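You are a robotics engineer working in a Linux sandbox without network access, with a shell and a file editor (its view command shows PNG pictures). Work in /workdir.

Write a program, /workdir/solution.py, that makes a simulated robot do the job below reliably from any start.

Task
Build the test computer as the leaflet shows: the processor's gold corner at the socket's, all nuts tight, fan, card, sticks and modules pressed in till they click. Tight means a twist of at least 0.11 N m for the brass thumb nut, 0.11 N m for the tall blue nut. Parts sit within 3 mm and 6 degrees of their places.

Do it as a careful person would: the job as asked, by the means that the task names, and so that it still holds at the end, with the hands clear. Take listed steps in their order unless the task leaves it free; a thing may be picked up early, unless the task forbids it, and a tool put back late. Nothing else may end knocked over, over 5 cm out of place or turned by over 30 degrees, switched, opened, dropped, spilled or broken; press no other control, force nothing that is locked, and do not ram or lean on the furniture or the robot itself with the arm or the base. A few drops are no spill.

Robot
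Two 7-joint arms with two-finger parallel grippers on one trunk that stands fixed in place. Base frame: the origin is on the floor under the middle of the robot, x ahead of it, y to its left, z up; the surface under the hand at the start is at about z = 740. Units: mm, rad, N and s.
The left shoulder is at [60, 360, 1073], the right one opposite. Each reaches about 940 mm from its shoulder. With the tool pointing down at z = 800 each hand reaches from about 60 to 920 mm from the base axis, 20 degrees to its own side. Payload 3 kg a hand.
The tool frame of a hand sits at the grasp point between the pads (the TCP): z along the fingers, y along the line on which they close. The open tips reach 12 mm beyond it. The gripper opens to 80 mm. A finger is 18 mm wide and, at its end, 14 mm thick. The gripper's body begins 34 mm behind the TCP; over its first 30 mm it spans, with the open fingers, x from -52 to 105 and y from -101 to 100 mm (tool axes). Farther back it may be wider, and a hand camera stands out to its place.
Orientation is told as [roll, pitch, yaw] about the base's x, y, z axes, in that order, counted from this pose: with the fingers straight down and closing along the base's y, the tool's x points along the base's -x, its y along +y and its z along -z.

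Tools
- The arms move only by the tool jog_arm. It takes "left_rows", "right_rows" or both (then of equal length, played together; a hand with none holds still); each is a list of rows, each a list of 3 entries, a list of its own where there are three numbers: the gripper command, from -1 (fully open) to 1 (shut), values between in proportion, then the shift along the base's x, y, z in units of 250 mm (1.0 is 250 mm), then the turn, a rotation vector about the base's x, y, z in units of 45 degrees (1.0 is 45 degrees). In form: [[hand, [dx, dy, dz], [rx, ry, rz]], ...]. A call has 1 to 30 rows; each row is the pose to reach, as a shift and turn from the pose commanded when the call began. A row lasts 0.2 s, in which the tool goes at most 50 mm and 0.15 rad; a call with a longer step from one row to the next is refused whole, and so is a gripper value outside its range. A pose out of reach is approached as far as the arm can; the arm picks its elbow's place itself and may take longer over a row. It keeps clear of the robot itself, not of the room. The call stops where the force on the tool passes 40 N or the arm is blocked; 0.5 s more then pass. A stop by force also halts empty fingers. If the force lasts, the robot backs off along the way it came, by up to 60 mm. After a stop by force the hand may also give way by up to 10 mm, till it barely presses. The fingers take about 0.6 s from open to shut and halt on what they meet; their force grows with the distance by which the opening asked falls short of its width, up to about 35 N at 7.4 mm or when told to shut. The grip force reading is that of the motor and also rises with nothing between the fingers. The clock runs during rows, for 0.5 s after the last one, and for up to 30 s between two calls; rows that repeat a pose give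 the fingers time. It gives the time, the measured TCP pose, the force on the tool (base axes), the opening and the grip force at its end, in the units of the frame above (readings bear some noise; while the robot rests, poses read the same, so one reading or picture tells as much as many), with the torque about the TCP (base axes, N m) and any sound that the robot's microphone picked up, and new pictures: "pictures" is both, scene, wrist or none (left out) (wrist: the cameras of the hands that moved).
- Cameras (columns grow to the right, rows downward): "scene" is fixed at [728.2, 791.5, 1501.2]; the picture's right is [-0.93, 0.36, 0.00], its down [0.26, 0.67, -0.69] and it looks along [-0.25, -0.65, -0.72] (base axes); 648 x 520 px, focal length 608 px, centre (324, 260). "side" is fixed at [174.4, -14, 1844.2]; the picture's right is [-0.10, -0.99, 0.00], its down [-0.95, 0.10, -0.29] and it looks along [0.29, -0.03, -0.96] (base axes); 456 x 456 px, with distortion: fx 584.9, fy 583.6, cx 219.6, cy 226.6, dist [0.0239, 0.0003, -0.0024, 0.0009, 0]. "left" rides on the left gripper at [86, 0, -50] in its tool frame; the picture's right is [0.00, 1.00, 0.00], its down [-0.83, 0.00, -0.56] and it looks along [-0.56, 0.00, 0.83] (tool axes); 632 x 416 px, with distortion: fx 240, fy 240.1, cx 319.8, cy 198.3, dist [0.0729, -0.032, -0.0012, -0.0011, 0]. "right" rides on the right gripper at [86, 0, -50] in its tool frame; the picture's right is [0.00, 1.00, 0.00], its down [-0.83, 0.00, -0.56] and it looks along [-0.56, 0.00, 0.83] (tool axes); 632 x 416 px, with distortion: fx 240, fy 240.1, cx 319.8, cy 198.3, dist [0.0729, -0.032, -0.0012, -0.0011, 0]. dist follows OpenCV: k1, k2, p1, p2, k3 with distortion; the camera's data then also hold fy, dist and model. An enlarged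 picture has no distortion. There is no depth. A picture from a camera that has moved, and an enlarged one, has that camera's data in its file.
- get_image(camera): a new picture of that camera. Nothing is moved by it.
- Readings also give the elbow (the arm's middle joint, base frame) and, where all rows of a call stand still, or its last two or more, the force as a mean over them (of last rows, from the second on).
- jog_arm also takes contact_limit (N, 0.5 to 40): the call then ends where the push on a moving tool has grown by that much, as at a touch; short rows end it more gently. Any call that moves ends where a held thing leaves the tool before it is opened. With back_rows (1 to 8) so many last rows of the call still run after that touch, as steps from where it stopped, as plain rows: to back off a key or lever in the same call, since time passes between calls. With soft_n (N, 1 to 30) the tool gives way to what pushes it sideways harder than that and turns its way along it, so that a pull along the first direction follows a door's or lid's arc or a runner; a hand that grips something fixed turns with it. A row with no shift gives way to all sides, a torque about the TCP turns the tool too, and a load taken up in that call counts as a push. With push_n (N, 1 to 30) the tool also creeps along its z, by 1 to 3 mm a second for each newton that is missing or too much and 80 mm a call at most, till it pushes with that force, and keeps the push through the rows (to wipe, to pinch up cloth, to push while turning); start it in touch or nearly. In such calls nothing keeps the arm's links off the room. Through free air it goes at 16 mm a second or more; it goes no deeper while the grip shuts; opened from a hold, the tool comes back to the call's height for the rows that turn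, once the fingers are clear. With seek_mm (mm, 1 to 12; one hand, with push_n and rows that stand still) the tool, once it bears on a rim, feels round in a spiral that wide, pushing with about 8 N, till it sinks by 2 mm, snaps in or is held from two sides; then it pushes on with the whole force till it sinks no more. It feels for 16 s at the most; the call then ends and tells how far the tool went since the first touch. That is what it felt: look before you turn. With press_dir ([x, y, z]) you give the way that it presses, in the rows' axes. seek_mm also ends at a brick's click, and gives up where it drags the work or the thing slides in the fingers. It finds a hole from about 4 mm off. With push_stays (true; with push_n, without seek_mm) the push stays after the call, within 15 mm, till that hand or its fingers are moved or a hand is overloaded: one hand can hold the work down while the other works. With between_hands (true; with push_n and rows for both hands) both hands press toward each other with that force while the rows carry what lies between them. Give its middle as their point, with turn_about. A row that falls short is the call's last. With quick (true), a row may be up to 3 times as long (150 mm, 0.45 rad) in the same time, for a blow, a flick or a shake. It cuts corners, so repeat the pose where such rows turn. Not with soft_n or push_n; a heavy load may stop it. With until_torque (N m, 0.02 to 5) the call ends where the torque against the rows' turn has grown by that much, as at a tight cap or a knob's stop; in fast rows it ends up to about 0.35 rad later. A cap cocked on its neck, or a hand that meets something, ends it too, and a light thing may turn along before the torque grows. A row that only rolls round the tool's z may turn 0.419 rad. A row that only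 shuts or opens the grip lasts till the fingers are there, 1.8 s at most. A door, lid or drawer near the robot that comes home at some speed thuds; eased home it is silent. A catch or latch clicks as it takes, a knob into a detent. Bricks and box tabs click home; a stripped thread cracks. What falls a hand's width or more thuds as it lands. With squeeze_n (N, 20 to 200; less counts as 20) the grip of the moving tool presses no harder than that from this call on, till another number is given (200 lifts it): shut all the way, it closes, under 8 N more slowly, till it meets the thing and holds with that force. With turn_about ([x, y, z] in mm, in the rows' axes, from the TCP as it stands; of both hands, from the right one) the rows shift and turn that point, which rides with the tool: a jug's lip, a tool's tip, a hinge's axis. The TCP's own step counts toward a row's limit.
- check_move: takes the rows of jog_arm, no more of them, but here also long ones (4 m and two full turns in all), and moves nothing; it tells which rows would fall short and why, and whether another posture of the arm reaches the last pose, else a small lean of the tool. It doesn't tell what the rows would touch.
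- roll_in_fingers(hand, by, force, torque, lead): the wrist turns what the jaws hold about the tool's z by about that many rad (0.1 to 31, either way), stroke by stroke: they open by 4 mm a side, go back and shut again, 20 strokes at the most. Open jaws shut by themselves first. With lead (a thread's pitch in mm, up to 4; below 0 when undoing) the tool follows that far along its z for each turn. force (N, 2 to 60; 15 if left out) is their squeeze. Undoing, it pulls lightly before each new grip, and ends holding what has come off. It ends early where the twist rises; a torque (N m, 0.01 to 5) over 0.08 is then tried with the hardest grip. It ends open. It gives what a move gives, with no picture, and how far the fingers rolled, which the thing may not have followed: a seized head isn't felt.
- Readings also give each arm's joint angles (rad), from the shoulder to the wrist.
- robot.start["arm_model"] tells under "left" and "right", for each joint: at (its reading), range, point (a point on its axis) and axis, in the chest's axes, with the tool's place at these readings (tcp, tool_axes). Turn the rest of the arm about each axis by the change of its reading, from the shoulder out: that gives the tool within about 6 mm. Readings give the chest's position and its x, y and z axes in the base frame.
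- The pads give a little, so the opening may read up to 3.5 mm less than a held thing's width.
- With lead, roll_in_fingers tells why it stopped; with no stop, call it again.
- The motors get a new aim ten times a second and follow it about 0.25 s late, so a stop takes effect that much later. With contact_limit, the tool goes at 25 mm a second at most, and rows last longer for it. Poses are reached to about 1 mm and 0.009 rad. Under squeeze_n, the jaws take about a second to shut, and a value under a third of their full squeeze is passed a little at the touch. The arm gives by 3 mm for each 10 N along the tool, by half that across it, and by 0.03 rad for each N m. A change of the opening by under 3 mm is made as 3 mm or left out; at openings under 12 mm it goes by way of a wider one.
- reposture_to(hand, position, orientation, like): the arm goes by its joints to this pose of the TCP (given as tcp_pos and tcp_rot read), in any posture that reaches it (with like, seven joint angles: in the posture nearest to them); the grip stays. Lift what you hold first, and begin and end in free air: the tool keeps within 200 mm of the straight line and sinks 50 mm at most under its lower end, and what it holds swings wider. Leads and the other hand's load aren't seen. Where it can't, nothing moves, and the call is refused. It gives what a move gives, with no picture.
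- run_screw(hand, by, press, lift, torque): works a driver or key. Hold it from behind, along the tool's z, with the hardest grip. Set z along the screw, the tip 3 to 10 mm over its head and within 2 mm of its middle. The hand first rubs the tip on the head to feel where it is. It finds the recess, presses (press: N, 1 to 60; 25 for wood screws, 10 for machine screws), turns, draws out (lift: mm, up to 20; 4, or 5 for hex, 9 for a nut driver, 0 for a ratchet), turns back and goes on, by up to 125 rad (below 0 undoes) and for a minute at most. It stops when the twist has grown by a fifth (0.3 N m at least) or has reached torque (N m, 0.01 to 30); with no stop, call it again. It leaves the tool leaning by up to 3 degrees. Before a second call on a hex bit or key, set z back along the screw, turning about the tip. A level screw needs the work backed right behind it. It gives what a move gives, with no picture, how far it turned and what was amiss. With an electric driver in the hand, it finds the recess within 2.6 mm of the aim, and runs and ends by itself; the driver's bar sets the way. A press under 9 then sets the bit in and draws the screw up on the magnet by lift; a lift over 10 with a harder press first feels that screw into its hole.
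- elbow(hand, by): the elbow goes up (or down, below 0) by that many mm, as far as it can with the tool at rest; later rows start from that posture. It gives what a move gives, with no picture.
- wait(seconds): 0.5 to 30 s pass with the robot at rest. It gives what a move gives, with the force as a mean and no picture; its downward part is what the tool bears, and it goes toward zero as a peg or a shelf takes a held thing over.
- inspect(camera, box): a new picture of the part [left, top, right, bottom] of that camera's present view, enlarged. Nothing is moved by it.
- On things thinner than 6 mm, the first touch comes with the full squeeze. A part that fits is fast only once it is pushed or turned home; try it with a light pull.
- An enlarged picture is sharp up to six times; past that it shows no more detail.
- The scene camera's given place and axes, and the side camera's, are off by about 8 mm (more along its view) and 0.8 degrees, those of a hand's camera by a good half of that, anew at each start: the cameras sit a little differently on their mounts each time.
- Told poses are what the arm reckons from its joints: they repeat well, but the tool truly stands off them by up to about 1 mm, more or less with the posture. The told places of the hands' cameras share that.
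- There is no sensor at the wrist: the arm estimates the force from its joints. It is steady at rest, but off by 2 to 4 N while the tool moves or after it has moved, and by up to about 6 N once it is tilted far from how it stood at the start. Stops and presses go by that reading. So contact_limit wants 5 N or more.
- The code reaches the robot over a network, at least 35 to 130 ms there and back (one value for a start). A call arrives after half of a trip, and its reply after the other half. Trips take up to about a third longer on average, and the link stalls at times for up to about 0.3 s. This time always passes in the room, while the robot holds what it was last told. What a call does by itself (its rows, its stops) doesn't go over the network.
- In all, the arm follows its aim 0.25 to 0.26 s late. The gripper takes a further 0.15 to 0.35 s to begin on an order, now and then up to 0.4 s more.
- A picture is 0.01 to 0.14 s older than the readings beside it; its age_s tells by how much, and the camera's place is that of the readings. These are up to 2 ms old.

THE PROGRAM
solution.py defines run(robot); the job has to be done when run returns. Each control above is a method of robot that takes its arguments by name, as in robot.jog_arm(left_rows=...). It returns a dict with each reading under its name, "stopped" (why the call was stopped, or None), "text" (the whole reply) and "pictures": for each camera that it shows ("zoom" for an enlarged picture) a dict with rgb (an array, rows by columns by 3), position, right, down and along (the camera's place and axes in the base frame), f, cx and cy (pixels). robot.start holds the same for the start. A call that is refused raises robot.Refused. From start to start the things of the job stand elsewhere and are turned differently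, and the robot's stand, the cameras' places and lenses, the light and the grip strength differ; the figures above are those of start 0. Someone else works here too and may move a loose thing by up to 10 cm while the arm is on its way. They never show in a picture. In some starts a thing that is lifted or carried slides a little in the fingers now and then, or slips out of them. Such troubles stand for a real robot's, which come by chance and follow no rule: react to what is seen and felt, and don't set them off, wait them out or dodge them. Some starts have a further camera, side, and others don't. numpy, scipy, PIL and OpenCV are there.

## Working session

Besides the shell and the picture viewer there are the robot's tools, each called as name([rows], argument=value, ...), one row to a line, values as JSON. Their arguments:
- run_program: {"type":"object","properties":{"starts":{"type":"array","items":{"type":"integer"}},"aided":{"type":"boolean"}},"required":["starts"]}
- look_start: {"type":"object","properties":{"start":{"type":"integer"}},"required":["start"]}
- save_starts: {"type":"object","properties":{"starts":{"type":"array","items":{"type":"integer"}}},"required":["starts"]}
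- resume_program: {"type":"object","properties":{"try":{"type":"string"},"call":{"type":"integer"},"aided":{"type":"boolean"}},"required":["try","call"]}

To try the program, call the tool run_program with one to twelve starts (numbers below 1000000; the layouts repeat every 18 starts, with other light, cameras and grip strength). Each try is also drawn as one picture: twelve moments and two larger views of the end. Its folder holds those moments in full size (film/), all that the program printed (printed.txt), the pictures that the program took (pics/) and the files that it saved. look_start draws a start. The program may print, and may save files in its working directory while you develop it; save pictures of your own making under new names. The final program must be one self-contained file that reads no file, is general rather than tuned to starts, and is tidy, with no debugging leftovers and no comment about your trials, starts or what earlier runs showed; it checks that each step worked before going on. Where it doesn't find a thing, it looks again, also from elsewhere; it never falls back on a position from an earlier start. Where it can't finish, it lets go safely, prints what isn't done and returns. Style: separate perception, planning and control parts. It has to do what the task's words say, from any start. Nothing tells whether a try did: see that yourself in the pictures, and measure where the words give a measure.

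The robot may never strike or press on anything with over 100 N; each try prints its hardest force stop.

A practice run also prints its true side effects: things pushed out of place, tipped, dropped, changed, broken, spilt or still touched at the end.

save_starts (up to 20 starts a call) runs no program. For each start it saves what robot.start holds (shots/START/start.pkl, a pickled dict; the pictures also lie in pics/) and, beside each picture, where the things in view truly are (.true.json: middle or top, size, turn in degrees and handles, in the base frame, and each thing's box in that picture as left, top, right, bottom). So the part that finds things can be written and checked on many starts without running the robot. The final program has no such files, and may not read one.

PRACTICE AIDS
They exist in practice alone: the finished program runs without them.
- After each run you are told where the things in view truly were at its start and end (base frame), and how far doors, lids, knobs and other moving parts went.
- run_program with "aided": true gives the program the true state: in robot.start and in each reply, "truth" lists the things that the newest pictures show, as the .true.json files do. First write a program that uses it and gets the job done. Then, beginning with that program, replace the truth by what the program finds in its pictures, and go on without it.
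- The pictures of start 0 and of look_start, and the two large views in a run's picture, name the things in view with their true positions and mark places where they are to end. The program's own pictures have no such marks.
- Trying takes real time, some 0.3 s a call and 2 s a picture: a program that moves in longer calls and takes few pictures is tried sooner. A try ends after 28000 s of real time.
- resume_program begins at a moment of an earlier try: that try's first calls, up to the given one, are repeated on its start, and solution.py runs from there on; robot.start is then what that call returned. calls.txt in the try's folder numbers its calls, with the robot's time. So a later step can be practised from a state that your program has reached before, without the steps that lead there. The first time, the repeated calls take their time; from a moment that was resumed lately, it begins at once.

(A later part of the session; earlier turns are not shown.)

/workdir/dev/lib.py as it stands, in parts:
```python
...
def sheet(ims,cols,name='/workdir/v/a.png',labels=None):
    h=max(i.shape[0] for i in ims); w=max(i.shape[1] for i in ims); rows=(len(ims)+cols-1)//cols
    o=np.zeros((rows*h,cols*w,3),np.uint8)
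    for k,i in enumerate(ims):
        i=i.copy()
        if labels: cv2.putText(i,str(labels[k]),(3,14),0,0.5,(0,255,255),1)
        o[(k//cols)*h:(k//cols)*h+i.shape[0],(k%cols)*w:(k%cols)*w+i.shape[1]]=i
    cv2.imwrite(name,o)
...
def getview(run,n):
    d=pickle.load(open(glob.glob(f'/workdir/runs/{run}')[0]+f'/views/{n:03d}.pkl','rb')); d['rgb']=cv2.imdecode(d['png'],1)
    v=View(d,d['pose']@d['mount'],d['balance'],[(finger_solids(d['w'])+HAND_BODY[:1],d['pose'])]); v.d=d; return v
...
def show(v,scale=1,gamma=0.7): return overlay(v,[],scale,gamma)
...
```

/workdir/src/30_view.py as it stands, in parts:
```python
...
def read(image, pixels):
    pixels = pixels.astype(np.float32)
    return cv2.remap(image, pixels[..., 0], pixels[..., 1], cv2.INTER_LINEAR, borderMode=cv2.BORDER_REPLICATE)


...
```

View /workdir/runs/020_start72/film.png

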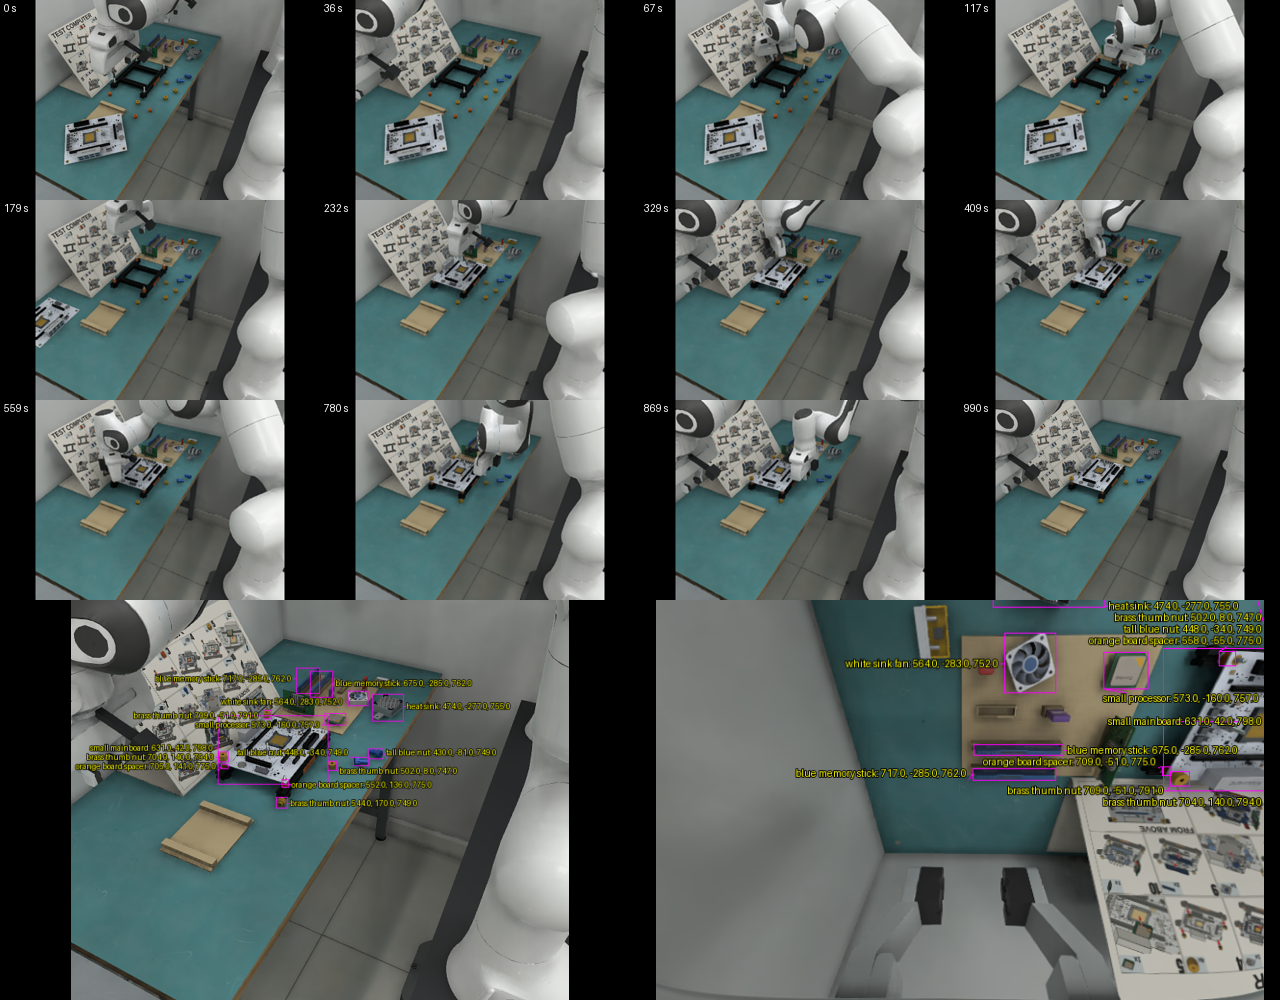

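```bash
cd /workdir; awk -F'[][]' '$2>=195 && $2<=262' runs/020_start72/log.txt | cut -c1-190; echo ...; awk -F'[][]' '$2>=358 && $2<=381' runs/020_start72/log.txt | cut -c1-190
```

```text
[195] seated v85 brass nut 0.72 [ 0.1 1.3 4.2 1.1 -0. -0. ]
[195] == brass nut 4 sim 281 real 344 cpu 59
[195] sweep 14.8 right 21.0 50 -40
[196] r  3r g26  > 702.1 -66.1 859.9 | 0.1 -0.1 49.6 | F 1 -0 1 T -0.19 0.43 -0.03 w 27.0 E -254 1253 
[198] build v87 True 0.81 [625.27 30.16 782.8 0.07 0.02 0.12] d [-0.06 -0.09]
[199] seated v88 brass nut 0.7 [-0.2 0.6 5. -0.9 -0.4 -0. ]
[200] r  2r g26  > 701.6 -66.3 832.3 | 0.1 -0.1 49.4 | F 1 -0 0 T -0.06 0.37 0.11 w 27.0 E -251 1241 
[201] r  5r g26 contact=10 > 701.3 -66.0 810.9 | 0.1 -0.1 49.4 | F 0 0 0 T -0.05 0.12 0.04 w 27.0 E -249 1229 
[202] r  3r g0  > 700.8 -65.4 810.7 | -0.3 0.1 49.4 | F -2 2 0 T 0.01 0.32 -0.03 w 17.8 E -248 1230 
[203] r  5r g0 until_t=0.22 > 700.7 -65.2 810.6 | -0.2 0.1 32.9 | F -1 2 0 T -0.03 0.31 0.18 w 17.8 E -241 1229 row 3: the torque grew by the amount asked
[204] r  3r g0  > 701.3 -65.1 810.5 | 0.2 0.1 49.9 | F -0 2 2 T -0.04 0.24 -0.12 w 16.8 E -249 1228 
[205] r  1r g0  > 701.3 -65.1 810.5 | 0.2 0.0 46.8 | F -1 1 2 T -0.08 0.35 -0.03 w 16.8 E -248 1229 
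[206] r  1r g0  > 701.3 -65.1 810.5 | 0.1 0.0 43.6 | F -2 2 2 T -0.16 0.49 0.05 w 16.8 E -247 1229 
[207] r  1r g0  > 701.3 -65.1 810.5 | 0.0 0.0 40.5 | F -1 2 2 T -0.15 0.46 0.11 w 16.8 E -245 1229 
[208] r  1r g0  > 701.3 -65.1 810.5 | 0.0 0.1 37.7 | F -3 1 3 T -0.12 0.21 0.18 w 16.8 E -244 1229 
[209] r  1r g0  > 701.3 -65.1 810.5 | 0.0 0.1 34.6 | F -2 1 2 T -0.14 0.37 0.20 w 16.8 E -242 1229 
[210] r  1r g0  > 701.3 -65.1 810.5 | 0.0 0.1 31.7 | F -1 4 2 T -0.16 0.39 0.04 w 16.7 E -241 1229 
[211] r  1r g0  > 701.3 -65.1 810.4 | 0.0 0.1 28.7 | F -2 2 3 T -0.10 0.22 0.12 w 16.7 E -240 1229 
[212] r  1r g0  > 701.3 -65.1 810.4 | 0.0 0.1 25.5 | F -1 2 2 T -0.01 0.46 0.12 w 16.7 E -238 1229 
[213] r  1r g0  > 701.3 -65.1 810.4 | 0.1 0.1 22.7 | F -2 4 3 T -0.25 0.34 0.16 w 16.7 E -237 1229 
[214] r  3r g26  > 701.3 -65.0 810.4 | 0.1 0.1 22.6 | F 1 0 0 T -0.19 0.31 0.17 w 26.7 E -237 1229 
[215] r  1r g26  > 702.3 -67.2 809.4 | 0.0 -0.4 29.6 | F 0 0 1 T -0.11 0.30 0.00 w 26.7 E -241 1229 
[216] r  1r g26  > 701.8 -66.7 809.5 | 0.1 -0.1 36.6 | F 0 0 2 T -0.19 0.23 0.23 w 26.7 E -244 1229 
[217] r  1r g26  > 701.4 -65.9 809.3 | 0.0 -0.1 43.8 | F 1 -0 0 T -0.13 0.29 -0.04 w 26.7 E -248 1229 
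[218] r  1r g26  > 701.5 -66.2 809.3 | 0.0 0.0 52.6 | F 2 0 0 T 0.01 0.41 0.25 w 26.7 E -252 1229 
[219] r  1r g26  > 701.6 -66.6 809.4 | 0.0 0.0 51.5 | F 2 0 1 T -0.13 0.42 0.07 w 26.7 E -251 1229 
[220] r  1r g26  > 701.3 -66.2 809.4 | 0.0 0.0 50.7 | F 0 0 2 T -0.13 0.15 0.00 w 26.7 E -251 1229 
[221] r  1r g26  > 701.3 -66.2 810.5 | 0.0 0.0 49.7 | F 0 -0 1 T -0.08 0.13 -0.05 w 26.7 E -251 1229 
[222] r  3r g0  > 700.8 -65.7 809.2 | 0.1 0.0 49.7 | F -1 2 -0 T -0.06 0.23 0.09 w 18.1 E -250 1229 
[222] proof False
[223] r  5r g0 until_t=0.22 > 700.9 -64.4 809.2 | -0.2 0.1 -40.3 | F -3 4 -1 T 0.16 0.15 0.01 w 18.1 E -210 1225 
[224] r  7r g0  > 701.7 -65.0 810.4 | -0.3 -0.2 49.5 | F -1 2 1 T 0.02 0.27 0.14 w 17.8 E -252 1229 
[225] r  5r g0 until_t=0.22 > 701.8 -65.1 810.2 | -0.1 0.1 -40.5 | F 1 2 0 T -0.09 0.44 0.22 w 17.8 E -212 1226 
[226] r  7r g0  > 700.8 -65.9 809.3 | -0.2 0.0 49.5 | F -1 2 1 T -0.06 0.37 0.36 w 17.8 E -254 1228 
[227] r  5r g0 until_t=0.22 > 701.0 -64.6 809.4 | 0.1 0.2 -40.4 | F -1 5 1 T -0.14 0.40 0.11 w 17.8 E -211 1226 
[228] r  7r g0  > 701.3 -65.9 809.9 | -0.2 -0.1 49.9 | F -3 1 1 T 0.02 0.09 0.15 w 17.7 E -253 1229 
[229] r  5r g0 until_t=0.22 > 701.3 -64.9 809.7 | 0.0 0.1 -40.5 | F -0 3 0 T -0.05 0.53 0.02 w 17.7 E -213 1226 
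[230] r  7r g0  > 701.3 -65.8 809.2 | 0.0 -0.2 49.6 | F -1 3 1 T -0.07 0.17 0.13 w 17.6 E -256 1228 
[231] r  5r g0 until_t=0.22 > 701.4 -64.5 808.9 | 0.2 0.1 -40.5 | F -1 4 -1 T -0.03 0.52 0.14 w 17.6 E -214 1226 
[232] r  7r g0  > 701.3 -66.1 809.3 | 0.0 0.0 49.7 | F -0 2 -1 T -0.17 0.38 0.27 w 17.5 E -257 1228 
[233] r  5r g0 until_t=0.22 > 701.4 -64.5 809.0 | 0.2 0.0 -40.4 | F -4 5 -0 T -0.01 0.21 0.12 w 17.5 E -216 1227 
[234] r  7r g0  > 701.3 -66.6 808.2 | -0.1 0.0 49.8 | F -0 1 -0 T -0.06 0.21 0.16 w 17.5 E -259 1227 
[235] r  5r g0 until_t=0.22 > 701.4 -64.6 808.0 | 0.2 0.1 -40.2 | F 1 4 0 T -0.13 0.35 0.13 w 17.0 E -218 1226 
[236] r  7r g0  > 701.5 -66.5 809.4 | 0.1 -0.3 49.7 | F -1 0 1 T 0.16 0.29 0.08 w 16.7 E -261 1228 
[237] r  5r g0 until_t=0.22 > 701.2 -65.4 808.9 | 0.2 -0.1 2.2 | F -1 0 1 T -0.23 0.01 0.12 w 16.7 E -238 1229 row 4: the torque grew by the amount asked
[238] r  5r g0  > 701.3 -66.2 808.7 | -0.1 0.1 50.0 | F 1 -1 0 T -0.02 0.28 0.10 w 16.7 E -261 1227 
[239] r  1r g0  > 701.3 -66.1 808.6 | -0.1 0.1 46.7 | F 0 -0 1 T 0.04 0.29 0.23 w 16.7 E -259 1227 
[240] r  1r g0  > 701.3 -66.1 808.6 | -0.1 0.1 43.8 | F 0 -0 1 T -0.11 0.27 0.05 w 16.7 E -258 1227 
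[241] r  1r g0  > 701.2 -66.1 808.6 | 0.0 0.1 40.7 | F 0 1 -0 T -0.06 0.20 -0.02 w 16.7 E -256 1228 
[242] r  1r g0  > 701.2 -66.0 808.6 | 0.0 0.2 37.8 | F -2 -2 1 T -0.08 0.25 0.16 w 16.7 E -255 1227 
[243] r  1r g0  > 701.2 -65.9 808.6 | -0.1 0.0 34.6 | F -4 -3 1 T -0.24 0.08 0.12 w 16.7 E -253 1228 
[244] r  1r g0  > 701.1 -65.9 808.6 | -0.1 0.1 31.6 | F -3 -2 2 T -0.35 0.20 0.02 w 16.7 E -252 1228 
[245] r  1r g0  > 701.1 -65.9 808.6 | 0.2 -0.1 28.5 | F -2 -3 1 T 0.04 0.25 0.11 w 16.7 E -251 1228 
[246] r  1r g0  > 701.1 -65.8 808.6 | 0.2 -0.1 25.8 | F -4 -2 1 T -0.05 0.13 0.11 w 16.7 E -250 1228 
[247] r  1r g0  > 701.1 -65.7 808.6 | 0.2 0.0 22.6 | F -4 -2 1 T -0.12 0.13 0.24 w 16.7 E -248 1228 
[248] r  3r g26  > 701.1 -65.7 808.5 | 0.1 -0.1 22.6 | F -1 0 -0 T -0.11 0.14 0.26 w 26.7 E -248 1228 
[249] r  1r g26  > 702.1 -65.0 808.9 | 0.1 0.0 29.6 | F 0 -1 0 T -0.15 0.19 -0.06 w 26.7 E -251 1227 
[250] r  1r g26  > 701.8 -65.0 808.9 | 0.0 0.0 36.4 | F 0 0 0 T -0.25 0.28 0.08 w 26.7 E -254 1227 
[251] r  1r g26  > 702.2 -65.4 807.7 | 0.0 0.0 43.9 | F 0 -0 0 T -0.04 0.29 -0.05 w 26.7 E -258 1226 
[252] r  1r g26  > 702.2 -65.5 808.0 | 0.0 0.0 52.9 | F 0 -0 1 T -0.09 0.21 0.19 w 26.7 E -262 1226 
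[253] r  1r g26  > 701.3 -66.1 808.3 | 0.0 0.0 51.8 | F 1 -0 1 T -0.16 0.48 0.02 w 26.7 E -262 1227 
[254] r  1r g26  > 701.3 -66.0 808.3 | 0.0 0.0 50.7 | F 0 0 0 T -0.14 0.27 0.03 w 26.7 E -261 1227 
[255] r  1r g26  > 701.5 -66.0 809.2 | 0.0 -0.1 49.4 | F 0 1 0 T -0.18 0.37 0.14 w 26.7 E -261 1227 
[256] r  3r g0  > 701.4 -66.1 808.1 | 0.0 0.0 49.3 | F 1 -0 0 T -0.13 0.36 0.01 w 17.8 E -261 1227 
[256] proof False
[257] r  5r g0 until_t=0.22 > 701.4 -64.8 808.0 | 0.1 0.1 -40.4 | F -0 2 1 T -0.08 0.20 0.08 w 17.8 E -219 1226 
[258] r  7r g0  > 701.7 -65.7 808.9 | -0.3 0.1 49.6 | F 2 -1 0 T -0.12 0.30 0.13 w 17.8 E -261 1227 
[259] r  5r g0 until_t=0.22 > 701.7 -65.2 808.7 | 0.1 -0.1 -40.3 | F 1 1 -0 T -0.09 0.14 0.04 w 17.8 E -220 1227 
[260] r  7r g0  > 701.8 -65.6 808.4 | -0.1 -0.1 49.6 | F 2 -1 0 T 0.01 0.48 0.19 w 17.8 E -262 1226 
[261] r  5r g0 until_t=0.22 > 701.6 -65.3 808.2 | 0.0 -0.2 -40.4 | F 4 2 1 T -0.27 0.37 0.08 w 17.8 E -221 1227 
[262] r  7r g0  > 701.3 -65.9 807.4 | -0.2 0.1 49.7 | F -0 -0 -1 T -0.21 0.17 0.17 w 17.8 E -263 1226 
...
[358] r  1r g26  > 701.4 -65.3 805.4 | 0.0 0.1 50.7 | F 1 -0 1 T -0.14 0.42 0.15 w 26.7 E -265 1224 
[359] r  1r g26  > 701.4 -65.6 805.5 | 0.0 0.1 49.7 | F 0 -0 1 T 0.03 0.31 0.07 w 26.7 E -265 1224 
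[360] r  3r g0  > 701.2 -65.4 805.6 | 0.0 0.1 49.7 | F -1 0 2 T -0.06 0.22 0.11 w 17.8 E -265 1224 
[360] proof False
[361] r  5r g0 until_t=0.22 > 701.5 -65.3 805.4 | 0.3 -0.3 12.9 | F 1 0 0 T 0.01 0.35 0.03 w 16.8 E -248 1227 row 4: the torque grew by the amount asked
[362] r  4r g0  > 701.0 -65.6 805.6 | 0.1 0.2 50.1 | F 0 2 -1 T -0.44 0.19 0.15 w 17.1 E -265 1224 
[363] r  1r g0  > 701.0 -65.6 805.6 | 0.0 0.1 47.2 | F 2 -1 1 T -0.06 0.20 0.31 w 17.3 E -264 1225 
[364] r  1r g0  > 701.1 -65.5 805.6 | 0.0 0.1 44.1 | F 2 -0 1 T -0.22 0.33 0.35 w 17.6 E -262 1225 
[365] r  1r g0  > 701.2 -65.4 805.5 | -0.1 0.0 41.0 | F 1 -2 3 T -0.05 0.18 0.12 w 17.7 E -261 1225 
[366] r  1r g0  > 701.0 -65.5 805.5 | 0.1 0.0 37.8 | F 0 1 3 T -0.08 0.32 0.12 w 17.8 E -260 1225 
[367] r  1r g0  > 701.1 -65.5 805.4 | 0.1 0.1 35.0 | F -3 -0 4 T -0.17 0.35 0.04 w 17.9 E -258 1225 
[368] r  1r g0  > 701.1 -65.4 805.3 | -0.3 -0.2 31.7 | F -1 1 3 T 0.01 0.51 -0.01 w 17.9 E -256 1226 
[369] r  1r g0  > 700.9 -65.5 805.3 | -0.1 -0.3 28.5 | F -2 2 2 T -0.04 0.24 0.11 w 17.8 E -255 1226 
[370] r  1r g0  > 701.3 -65.3 805.3 | 0.0 -0.2 25.5 | F -1 3 2 T -0.21 0.22 0.11 w 17.7 E -254 1226 
[371] r  1r g0  > 701.3 -65.3 805.3 | 0.0 0.1 22.6 | F 0 3 0 T -0.02 0.49 0.17 w 17.5 E -252 1225 
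[372] r  3r g26  > 702.0 -66.5 805.4 | 0.1 0.1 22.5 | F 1 1 -1 T -0.27 0.45 0.18 w 26.5 E -253 1225 
[373] r  1r g26  > 702.1 -66.6 804.9 | 0.0 0.1 29.7 | F 1 1 1 T -0.25 0.38 0.07 w 26.5 E -256 1225 
[374] r  1r g26  > 701.9 -66.1 804.8 | 0.0 0.1 36.7 | F 1 0 1 T -0.03 0.38 0.20 w 26.5 E -259 1224 
[375] r  1r g26  > 701.8 -66.0 804.8 | -0.1 0.2 43.5 | F 1 1 -1 T -0.19 0.34 0.19 w 26.5 E -262 1224 
[376] r  1r g26  > 701.7 -65.8 804.8 | -0.1 0.2 52.6 | F 1 1 -1 T -0.13 0.37 0.06 w 26.5 E -266 1223 
[377] r  1r g26  > 701.5 -65.7 805.7 | -0.3 -0.1 51.6 | F 0 1 -1 T -0.20 0.29 0.03 w 26.5 E -266 1225 
[378] r  1r g26  > 701.6 -65.8 805.4 | 0.2 -0.3 50.6 | F 0 0 -1 T -0.14 0.34 0.11 w 26.5 E -267 1224 
[379] r  1r g26  > 701.6 -65.7 805.3 | -0.3 -0.1 49.6 | F 1 0 -1 T -0.27 0.44 -0.03 w 26.5 E -265 1225 
[379] proof True
[380] r  3r g26  > 701.5 -65.6 805.3 | -0.2 -0.1 49.6 | F 0 1 -1 T -0.28 0.42 -0.03 w 26.5 E -265 1225 
[381] r  6r g26  > 701.5 -65.7 869.9 | -0.2 -0.1 49.6 | F -0 1 -1 T -0.20 0.19 0.04 w 26.5 E -272 1257 
```

```bash
cd /workdir; awk -F'[][]' '$2>=399 && $2<=447' runs/020_start72/log.txt | cut -c1-190
```

```text
[399] seated v95 brass nut 0.75 [-0. -0.3 3.9 -0.2 -0.1 -0. ]
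[399] == brass nut 3 sim 550 real 835 cpu 68
[399] sweep 13.6 left 15.0 45 -45
[400] l  11r g26  > 700.6 126.3 854.7 | -0.2 -0.2 45.1 | F -1 1 1 T 0.05 0.00 0.13 w 27.1 E 225 1265 
[402] build v97 True 0.83 [625.17 28.75 782.8 0.07 0.02 -0.02] d [ 0.14 -1.26]
[403] seated v98 brass nut 0.7 [ 1.9 -0.6 5.4 0.2 0.4 -0. ]
[404] l  2r g26  > 700.8 125.2 826.6 | -0.2 -0.1 45.0 | F -0 2 1 T -0.10 -0.07 0.00 w 27.1 E 221 1251 
[405] l  5r g26 contact=10 > 701.5 124.8 804.4 | -0.2 -0.1 45.0 | F -1 1 4 T 0.01 -0.04 0.05 w 27.1 E 218 1239 
[406] l  3r g0  > 701.2 125.4 804.4 | -0.1 -0.1 45.0 | F -2 2 3 T 0.12 0.00 -0.02 w 17.9 E 218 1239 
[407] l  5r g0 until_t=0.22 > 701.1 125.7 804.3 | -0.1 0.0 19.7 | F -1 2 2 T -0.13 0.08 0.16 w 17.9 E 229 1241 row 3: the torque grew by the amount asked
[408] l  4r g0  > 700.7 124.4 804.8 | 0.1 -0.1 45.3 | F -2 2 2 T 0.22 -0.11 0.09 w 17.8 E 216 1238 
[409] l  1r g0  > 700.7 124.4 804.8 | 0.1 -0.1 42.2 | F -2 1 2 T 0.00 -0.05 0.02 w 17.8 E 218 1238 
[410] l  1r g0  > 700.6 124.5 804.8 | 0.1 -0.1 39.0 | F -3 2 3 T 0.05 -0.12 0.02 w 17.8 E 220 1239 
[411] l  1r g0  > 700.6 124.6 804.8 | 0.0 -0.1 35.8 | F -4 1 2 T -0.04 -0.16 0.03 w 17.8 E 221 1239 
[412] l  1r g0  > 700.7 124.8 804.8 | 0.0 0.0 33.0 | F -4 0 4 T 0.08 -0.10 0.03 w 17.7 E 223 1240 
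[413] l  1r g0  > 701.1 125.1 804.8 | 0.1 0.1 30.2 | F -5 3 3 T 0.00 -0.12 0.07 w 17.5 E 225 1239 
[414] l  1r g0  > 701.4 125.3 804.8 | 0.2 0.1 27.0 | F -3 3 3 T 0.08 -0.15 0.11 w 17.1 E 226 1240 
[415] l  1r g0  > 701.4 125.4 804.8 | 0.0 0.1 24.2 | F -3 3 1 T 0.03 -0.06 0.04 w 17.0 E 228 1240 
[416] l  1r g0  > 701.4 125.4 804.8 | 0.0 0.2 21.0 | F -3 3 2 T 0.05 -0.03 0.03 w 17.0 E 230 1240 
[417] l  1r g0  > 701.3 125.4 804.7 | 0.1 -0.2 17.7 | F -2 3 1 T 0.08 0.06 0.02 w 17.0 E 231 1241 
[418] l  3r g26  > 701.7 124.4 804.5 | 0.1 -0.2 17.8 | F -2 1 1 T 0.01 -0.06 0.03 w 27.0 E 230 1241 
[419] l  1r g26  > 702.6 124.0 804.7 | 0.1 -0.2 25.2 | F -2 1 2 T 0.02 -0.08 0.06 w 27.0 E 227 1239 
[420] l  1r g26  > 701.5 124.6 804.7 | -0.2 -0.2 32.1 | F -1 1 2 T 0.17 -0.13 0.07 w 27.0 E 224 1240 
[421] l  1r g26  > 701.6 124.3 804.7 | -0.2 0.1 38.9 | F 0 1 1 T 0.19 0.04 -0.06 w 27.0 E 221 1239 
[422] l  1r g26  > 701.7 124.7 805.2 | -0.3 0.1 47.8 | F -2 1 2 T -0.06 -0.16 -0.06 w 27.0 E 217 1238 
[423] l  1r g26  > 701.4 124.7 805.0 | -0.2 0.1 47.2 | F -1 1 2 T 0.00 -0.18 -0.01 w 27.0 E 218 1238 
[424] l  1r g26  > 701.0 124.4 803.9 | 0.1 0.0 45.8 | F -1 0 2 T -0.01 -0.17 0.05 w 27.0 E 218 1238 
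[425] l  1r g26  > 701.2 124.5 804.2 | 0.1 0.0 44.8 | F -0 1 2 T 0.02 -0.18 0.03 w 27.0 E 218 1238 
[426] l  3r g0  > 701.1 124.6 804.3 | 0.1 0.0 44.8 | F -1 1 2 T 0.04 -0.15 0.01 w 18.1 E 218 1238 
[426] proof False
[427] l  5r g0 until_t=0.22 > 701.1 126.5 804.1 | 0.0 0.0 -45.4 | F -2 4 2 T 0.25 -0.09 -0.03 w 18.1 E 263 1244 
[428] l  7r g0  > 701.1 124.2 804.8 | 0.0 0.0 45.1 | F -3 1 1 T 0.02 -0.18 0.06 w 18.0 E 218 1238 
[429] l  5r g0 until_t=0.22 > 701.1 126.4 804.8 | 0.0 0.2 -45.0 | F -2 4 3 T 0.12 0.07 -0.03 w 18.0 E 262 1244 
[430] l  7r g0  > 701.4 124.6 804.2 | -0.1 -0.1 45.1 | F -1 1 2 T 0.07 -0.14 -0.05 w 18.0 E 219 1238 
[431] l  5r g0 until_t=0.22 > 701.2 126.2 804.0 | -0.1 0.3 -45.3 | F -1 6 2 T -0.02 -0.08 0.05 w 18.0 E 263 1243 
[432] l  7r g0  > 701.3 123.9 804.6 | 0.2 -0.1 45.2 | F -2 1 2 T 0.17 0.18 0.09 w 18.0 E 218 1238 
[433] l  5r g0 until_t=0.22 > 701.4 126.6 804.5 | 0.1 0.0 -44.9 | F -4 6 7 T 0.15 -0.09 0.00 w 17.9 E 263 1244 
[434] l  7r g0  > 700.8 123.6 803.6 | 0.1 -0.1 44.9 | F -2 1 2 T -0.09 -0.10 -0.03 w 17.9 E 219 1238 
[435] l  5r g0 until_t=0.22 > 701.9 125.8 803.6 | 0.0 0.1 -45.5 | F -3 7 2 T 0.14 0.02 0.05 w 17.1 E 263 1243 
[436] l  7r g0  > 701.1 123.2 803.5 | -0.1 0.1 45.4 | F -2 2 1 T 0.20 0.09 0.04 w 17.0 E 219 1238 
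[437] l  5r g0 until_t=0.22 > 701.0 126.9 803.6 | -0.1 0.2 -45.1 | F -3 7 2 T 0.21 -0.06 0.06 w 17.0 E 263 1244 
[438] l  7r g0  > 700.9 123.0 803.4 | -0.2 -0.1 44.9 | F -2 1 1 T 0.13 -0.11 0.02 w 17.0 E 219 1238 
[439] l  5r g0 until_t=0.22 > 701.0 126.7 803.1 | -0.1 0.2 -45.1 | F -3 8 2 T 0.04 0.11 0.13 w 17.0 E 264 1243 
[440] l  7r g0  > 701.5 123.0 803.7 | 0.1 -0.1 44.8 | F -1 -0 2 T 0.06 -0.11 0.05 w 17.0 E 219 1237 
[441] l  5r g0 until_t=0.22 > 701.5 126.3 803.2 | 0.2 0.0 -45.1 | F -2 6 4 T 0.06 0.04 0.08 w 17.0 E 264 1243 
[442] l  7r g0  > 701.5 123.2 802.8 | 0.0 -0.1 45.1 | F -0 1 1 T 0.12 0.08 0.07 w 17.0 E 219 1237 
[443] l  5r g0 until_t=0.22 > 701.4 126.4 802.5 | 0.1 0.1 -45.4 | F -1 6 1 T 0.03 -0.01 -0.11 w 17.0 E 264 1243 
[444] l  7r g0  > 700.7 122.5 802.7 | -0.1 0.0 45.0 | F -2 1 1 T -0.04 -0.24 -0.06 w 17.0 E 219 1238 
[445] l  5r g0 until_t=0.22 > 700.5 126.9 802.6 | 0.0 0.1 -36.2 | F -2 0 3 T 0.07 -0.04 0.07 w 17.0 E 263 1244 row 5: the torque grew by the amount asked
[445] REFUSED jog_arm was refused: row 2 steps farther than a row can; nothing moved
[445] TROUBLE jog_arm was refused: row 2 steps farther than a row can; nothing moved
[446] l  5r g0 contact=15 > 699.9 126.2 846.4 | 0.4 0.4 -36.3 | F -2 -2 -9 T 0.27 -0.12 0.06 w 18.0 E 268 1266 
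[446] == brass nut 3 sim 632 real 977 cpu 70
[446] sweep 13.6 left 15.0 45 -45
[447] l  12r g26  > 701.2 124.8 854.6 | -0.3 -0.2 44.8 | F 0 2 2 T -0.01 0.07 0.08 w 26.0 E 234 1266 
```

```bash
cd /workdir; grep -l roll_in runs/*/calls.txt; grep -h "roll_in" runs/01*/log.txt | cut -c1-420 | head -20; grep -l roll_in dev/*.py
```

```text
runs/013_start0/calls.txt
[48] l roll_in_fingers  by=6.3 lead=0.8 force=20 torque=0.2 > 548.0 -64.6 815.2 | 0.1 0.5 -79.5 | F -2 2 -1 T -0.20 -0.10 -0.06 w 79.9 0 stopped: TOUCH | fingers rolled: 4.538 | strokes: 2
[49] l roll_in_fingers  by=6.3 lead=0.8 force=20 torque=0.2 > 556.1 -59.7 815.8 | -0.3 -0.2 100.3 | F -2 0 -2 T -0.09 -0.17 0.02 w 11.2 0 fingers rolled: 6.283 | strokes: 3
[50] l roll_in_fingers  by=6.3 lead=0.8 force=20 torque=0.2 > 554.8 -59.7 816.1 | -0.2 -0.2 100.3 | F -0 2 -1 T -0.19 0.12 -0.04 w 11.2 0 fingers rolled: 6.283 | strokes: 3
dev/e8.py
```

```bash
cd /workdir; grep -v "^\[[0-9]*\] [lr] " runs/020_start73/log.txt | grep -v "\] id \|proof False" | cut -c1-150 | sed -n '4,170p'
```

```text
[57] == spacer 4 sim 52 real 62 cpu 15
[57] TRANSFER spacer left 3.4 (570,159,753 y-75 p4) -> (701,75,791 y-15 p4) PLACE [ 0.2 0. 13. ]
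[59] again v40 spacer True 0.81 d [0.4 1.3 0. ] [0. 0. 0.]
[63] sight v41 spacer 0.58 [-0.7 0. -0.4 0. -0.6 0. ]
[67] build v43 True 0.58 [624.8 -19.77 740. 0. 0. -0.12] d [0.02 1.4 ]
[68] sight v44 spacer 0.91 [ 1.1 -0. -0.6 0.1 0.8 0. ]
[70] height spacer 25.8 xy [ 0. -0.4]
[71] height spacer 0.1 xy [-0.7 0.1]
[74] seated v45 spacer 0.87 [-0.3 0.1 0.5 -0.1 0.7 0. ]
[74] == spacer 3 sim 81 real 97 cpu 22
[74] TRANSFER spacer right 4.1 (439,121,753 y90 p0) -> (701,-116,791 y15 p0) PLACE [ 0. 0. 13.]
[77] again v46 spacer True 0.86 d [0.2 0.5 0. ] [0. 0. 0.]
[81] sight v47 spacer 0.89 [ 0.7 -0. -1.2 0. 0.3 0.1]
[85] build v49 True 0.57 [624.54 -20.08 740. 0. 0. 0.2 ] d [-0.26 -0.31]
[86] sight v50 spacer 0.96 [-0. -0. 0. 0. -0. -0.]
[88] height spacer -0.3 xy [-0.3 0.1]
[91] seated v51 spacer 0.88 [-0.3 -0.4 0.1 -0.2 -0.5 -0. ]
[91] == spacer 2 sim 110 real 126 cpu 25
[91] TRANSFER mainboard left 2.8 (555,265,775 y24 p-3) -> (693,449,756 y-90 p4) ASIDE [ 0. 32. 15.5]
[94] again v52 mainboard True 0.65 d [ 0.5 -0.4 -0.5] [-0.2 0.1 0.1]
[98] sight v53 mainboard 0.82 [ 0.3 0. 0.2 -0. 0.1 0.1]
[101] sight v54 mainboard 0.81 [ 0. -0.1 0. 0.2 -0.2 -0.1]
[103] height mainboard 1.4 xy [-0.1 -0. ]
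[106] again v55 mainboard True 0.73 d [0.4 0.5 1.3] [-0.2 0. 0.2]
[106] == spacer 2 sim 137 real 151 cpu 28
[111] TRANSFER spacer left 3.7 (539,385,753 y0 p4) -> (548,75,791 y-90 p4) PLACE [-0.2 -0. 13. ]
[113] again v59 spacer True 0.87 d [ 0.4 -1.8 0. ] [0. 0. 0.]
[117] sight v60 spacer 0.88 [ 0.5 -0.1 -1.1 0.1 0.3 0. ]
[121] build v62 True 0.59 [625.53 -19.98 740. 0. 0. 0.06] d [0.99 0.1 ]
[122] sight v63 spacer 0.91 [ 0.3 -0. -0.1 0.1 -0.3 -0. ]
[124] height spacer -0.3 xy [ 0.1 -0.3]
[127] seated v64 spacer 0.77 [ 0.6 0.1 0.8 -0.1 -0.8 0. ]
[127] == spacer 1 sim 172 real 188 cpu 39
[127] TRANSFER spacer left 4.2 (530,270,753 y-15 p4) -> (550,-116,791 y-90 p4) PLACE [ 0.2 0. 13. ]
[129] again v65 spacer True 0.88 d [-0.4 -1. 0. ] [0. 0. 0.]
[133] sight v66 spacer 0.87 [ 0.4 -0.1 -1. -0.1 0.3 -0.1]
[137] build v68 True 0.41 [626.04 -19.97 740. 0. 0. 0.36] d [0.52 0.01]
[138] sight v69 spacer 0.92 [-0.2 0. 0.1 0. 0. 0. ]
[140] height spacer 25.7 xy [-0.2 -0.3]
[141] height spacer -0.1 xy [-1.3 1.2]
[144] seated v70 spacer 0.71 [ 0.6 -1.2 -1.1 0.2 0.2 -0. ]
[144] == mainboard 1 sim 201 real 225 cpu 44
[144] TRANSFER mainboard left 1.8 (693,450,757 y-90 p0) -> (626,12,802 y-180 p0) PLACE [ 0. 32. 15.5]
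[148] build v71 True 0.6 [626.13 -19.27 740. 0. 0. 0.18] d [0.09 0.7 ]
[150] again v72 mainboard True 0.71 d [ 0.1 -0. -0.1] [-0. -0. -0.]
[154] sight v73 mainboard 0.78 [-0.2 -0.1 0.1 0. 0.1 -0.1]
[157] sight v74 mainboard 0.75 [ 0.1 0.1 -0.1 0.1 -0.1 -0. ]
[159] height mainboard 0.7 xy [ 0.4 -0.4]
[162] seated v75 mainboard 0.7 [-0.4 0.6 -0.3 0.2 0.4 0.1]
[162] == brass nut 4 sim 236 real 264 cpu 51
[162] TRANSFER brass nut left 2.2 (463,23,758 y-15 p4) -> (702,76,807 y-30 p4) PLACE [-0.4 -0. 18. ]
[164] again v76 brass nut True 0.72 d [ 1.2 -2.4 0. ] [0. 0. 0.]
[168] sight v77 brass nut 0.77 [ 0.9 -0.1 -0.7 -0. -0. 0.1]
[172] build v79 True 0.82 [625.66 -20.03 782.65 -0.02 0.05 0.09] d [-0.45 -0.27]
[173] sight v80 brass nut 0.76 [ 0. 0. -0. 0.1 -0.2 0.2]
[175] height brass nut 4.8 xy [0.1 0.2]
[178] seated v81 brass nut 0.69 [-0. -0.1 4.1 0.2 0.6 -0. ]
[178] == brass nut 4 sim 265 real 296 cpu 58
[178] sweep 14.8 left 21.0 41 -49
[181] build v83 True 0.72 [625.92 -19.79 782.65 -0.02 0.05 0.01] d [0.26 0.24]
[182] seated v84 brass nut 0.69 [ 0.1 0. 5.3 -0.1 0.3 0. ]
[306] proof True
[309] seated v85 brass nut 0.73 [ 0.2 -0.2 -0.2 -0.4 1. -0. ]
[309] == brass nut 3 sim 469 real 647 cpu 61
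[309] TRANSFER brass nut right 2.2 (505,42,756 y0 p0) -> (702,-116,806 y30 p0) PLACE [ 0. 0. 16.5]
[314] again v86 brass nut True 0.75 d [ 1.3 -0.6 0. ] [0. 0. 0.]
[318] sight v87 brass nut 0.8 [ 0.9 -0. -1.1 0. -0.1 0. ]
[322] build v89 True 0.85 [625.58 -19.98 782.65 -0.02 0.05 -0.17] d [-0.34 -0.18]
[323] sight v90 brass nut 0.8 [-0. 0. 0. 0. 0.2 0.1]
[325] height brass nut 4.4 xy [ 0.1 -0.3]
[328] seated v91 brass nut 0.7 [-0.2 -0.3 4. -0.5 -0.2 0. ]
[328] == brass nut 3 sim 501 real 679 cpu 68
[328] sweep 14.8 right 21.0 46 -44
[331] build v93 True 0.88 [625.46 -20.47 782.65 -0.02 0.05 -0.43] d [-0.12 -0.49]
[332] seated v94 brass nut 0.7 [-0.3 0.4 5.2 0.7 0.2 -0. ]
[400] proof True
[403] seated v95 brass nut 0.75 [-0. 0.1 -0.2 1.2 0. -0. ]
[403] == brass nut 2 sim 657 real 959 cpu 71
[403] TRANSFER brass nut left 2.8 (468,163,756 y-75 p0) -> (550,76,806 y-75 p-0) PLACE [ 0. 0. 16.5]
[406] again v96 brass nut True 0.74 d [0.5 0.6 0. ] [0. 0. 0.]
[410] sight v97 brass nut 0.78 [ 0.9 -0.1 -0.7 -0.1 0.1 -0.1]
[414] build v99 True 0.75 [625.62 -19.77 782.65 -0.02 0.05 -0.36] d [0.16 0.7 ]
[415] sight v100 brass nut 0.78 [-0.2 0. 0.1 0.1 0. 0. ]
[417] height brass nut 4.6 xy [-0.2 -0.4]
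[420] seated v101 brass nut 0.68 [-0. -0.4 5.4 0.3 0.4 0. ]
[420] == brass nut 2 sim 685 real 989 cpu 77
[420] sweep 8.3 left 15.0 15 -165
[423] build v103 True 0.81 [625.81 -19.92 782.65 -0.02 0.05 -0.03] d [ 0.19 -0.16]
[424] seated v104 brass nut 0.68 [ 0.2 0. 5. -0.3 -0.1 -0. ]
[468] proof True
[471] seated v105 brass nut 0.74 [-0.5 0. -0.6 -0.1 0.6 -0. ]
[471] == brass nut 1 sim 794 real 1194 cpu 79
[471] TRANSFER brass nut left 3.5 (448,270,758 y-15 p8) -> (550,-117,808 y-75 p8) PLACE [-0.8 -0. 17.9]
[473] again v106 brass nut True 0.72 d [0.3 1.1 0. ] [0. 0. 0.]
[477] sight v107 brass nut 0.64 [ 1.8 -0.1 -0.9 -0.1 -1.9 0. ]
[481] build v109 True 0.84 [625.13 -19.74 782.65 -0.02 0.05 -0.6 ] d [-0.67 0.18]
[482] sight v110 brass nut 0.6 [-0.2 0. 0.2 -0. 0.1 0. ]
[484] height brass nut 4.3 xy [-0.4 -0.4]
[487] seated v111 brass nut 0.67 [ 0.1 0.1 4.2 -1.1 -0. -0. ]
[487] == brass nut 1 sim 817 real 1224 cpu 83
[487] sweep 15.9 left 21.0 -59 -139
[490] build v113 True 0.84 [625.04 -19.13 782.65 -0.02 0.05 -0.76] d [-0.1 0.61]
[491] seated v114 brass nut 0.67 [-0.3 -0.1 5.2 -1.1 -0.2 -0. ]
[605] proof True
[608] seated v115 brass nut 0.72 [-0.2 0.1 0. -0. 0.4 -0. ]
[608] == processor 1 sim 1009 real 1577 cpu 86
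[608] TRANSFER processor right 17.9 (572,-209,766 y-0 p4) -> (625,-37,802 y-1 p4) PLACE [ 0.1 0. 12.5]
[611] again v116 processor True 0.71 d [ 0.8 -1.6 0. ] [0. 0. 0.4]
[611] TROUBLE there is no room for the hand at the processor
[612] == processor 1 sim 1020 real 1586 cpu 87
[612] TRANSFER processor left 23.6 (573,-211,766 y0 p0) -> (625,-37,802 y-1 p0) PLACE [ 0. 0. 12.5]
[615] again v117 processor True 0.73 d [0.5 1.2 0. ] [0. 0. 0.1]
[619] sight v118 processor 0.41 [ 1.1 -0.2 -1. -0.2 -0.4 0.4]
[623] build v120 True 0.8 [624.83 -19.15 782.65 -0.02 0.05 -0.62] d [-0.21 -0.01]
[624] sight v121 processor 0.35 [ 0.1 0. -0.2 0. -1. -0.2]
[626] height processor 0.0 xy [ 0.5 -0.5]
[629] seated v122 processor 0.69 [-0.6 -0.3 0.4 0.2 0.2 0.3]
[629] == heat sink 1 sim 1044 real 1618 cpu 88
[629] TRANSFER heat sink right 3.2 (546,-501,762 y-111 p0) -> (625,-37,818 y89 p0) PLACE [ 0. 0. 22.]
[632] again v123 heat sink True 0.66 d [1.9 0.3 0. ] [0. 0. 0.1]
[636] sight v124 heat sink 0.73 [-0.3 0. -0.6 0.1 0.2 -0. ]
[641] build v126 True 0.84 [624.81 -19.86 782.65 -0.02 0.05 -0.83] d [-0.02 -0.72]
[642] sight v127 heat sink 0.48 [ 0.1 -0.1 -0. -0.1 -0.1 -0. ]
[644] height heat sink -0.2 xy [0.1 0.1]
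[647] seated v128 heat sink 0.27 [-0.2 -0. 0.1 0.1 0.2 0.3]
[647] TROUBLE the heat sink is not in its place
[648] == heat sink 1 sim 1077 real 1652 cpu 90
[661] TROUBLE no heat sink can be brought to its place
[661] == heat sink 1 sim 1098 real 1669 cpu 92
[672] TROUBLE no heat sink can be brought to its place
[672] == heat sink 1 sim 1113 real 1682 cpu 93
[683] TROUBLE no heat sink can be brought to its place
[683] == heat sink 1 sim 1129 real 1695 cpu 95
[694] TROUBLE no heat sink can be brought to its place
[694] == heat sink 1 sim 1148 real 1710 cpu 96
[705] TROUBLE no heat sink can be brought to its place
[705] == heat sink 1 sim 1167 real 1725 cpu 98
[716] TROUBLE no heat sink can be brought to its place
[716] == heat sink 1 sim 1182 real 1739 cpu 100
[727] TROUBLE no heat sink can be brought to its place
[727] == heat sink 1 sim 1200 real 1754 cpu 101
[738] TROUBLE no heat sink can be brought to its place
[738] == heat sink 1 sim 1218 real 1770 cpu 103
[751] END sim 1242 real 1788 cpu 105
```

```bash
cd /workdir; grep -h END runs/018*/log.txt; cat > /tmp/a.py <<'EOF'
exec(open('/workdir/dev/lib.py').read())
ims=[]
for run,n in (('020_start73',128),('020_start73',127),('020_start73',122),('020_start72',73),('020_start72',97),('020_start72',98)):
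    v=getview(run,n); ims.append(show(v))
sheet(ims,2)
EOF
python3 /tmp/a.py; sed -n 120,140p dev/lib.py
```

```text
[64] END sim 64 real 96 cpu 26
[63] END sim 65 real 92 cpu 24
[73] END sim 75 real 111 cpu 33
[62] END sim 56 real 86 cpu 22
[65] END sim 64 real 93 cpu 25
[66] END sim 65 real 100 cpu 28
def idsheet(items,cols=3,scale=0.66):
    ims=[];lab=[]
    for run,n in items:
        v,k,m,pose=reid(run,n); ims.append(cv2.resize(overlay(v,[(k.solids,pose)]),None,fx=scale,fy=scale,interpolation=cv2.INTER_AREA) if scale<1 else overlay(v,[(k.solids,pose)],scale)); lab.append(f'{run[-2:]} v{n} {k.name[:6]} {m:.2f} c{colour_score(v,k,pose):.2f}')
    sheet(ims,cols,labels=lab)
```

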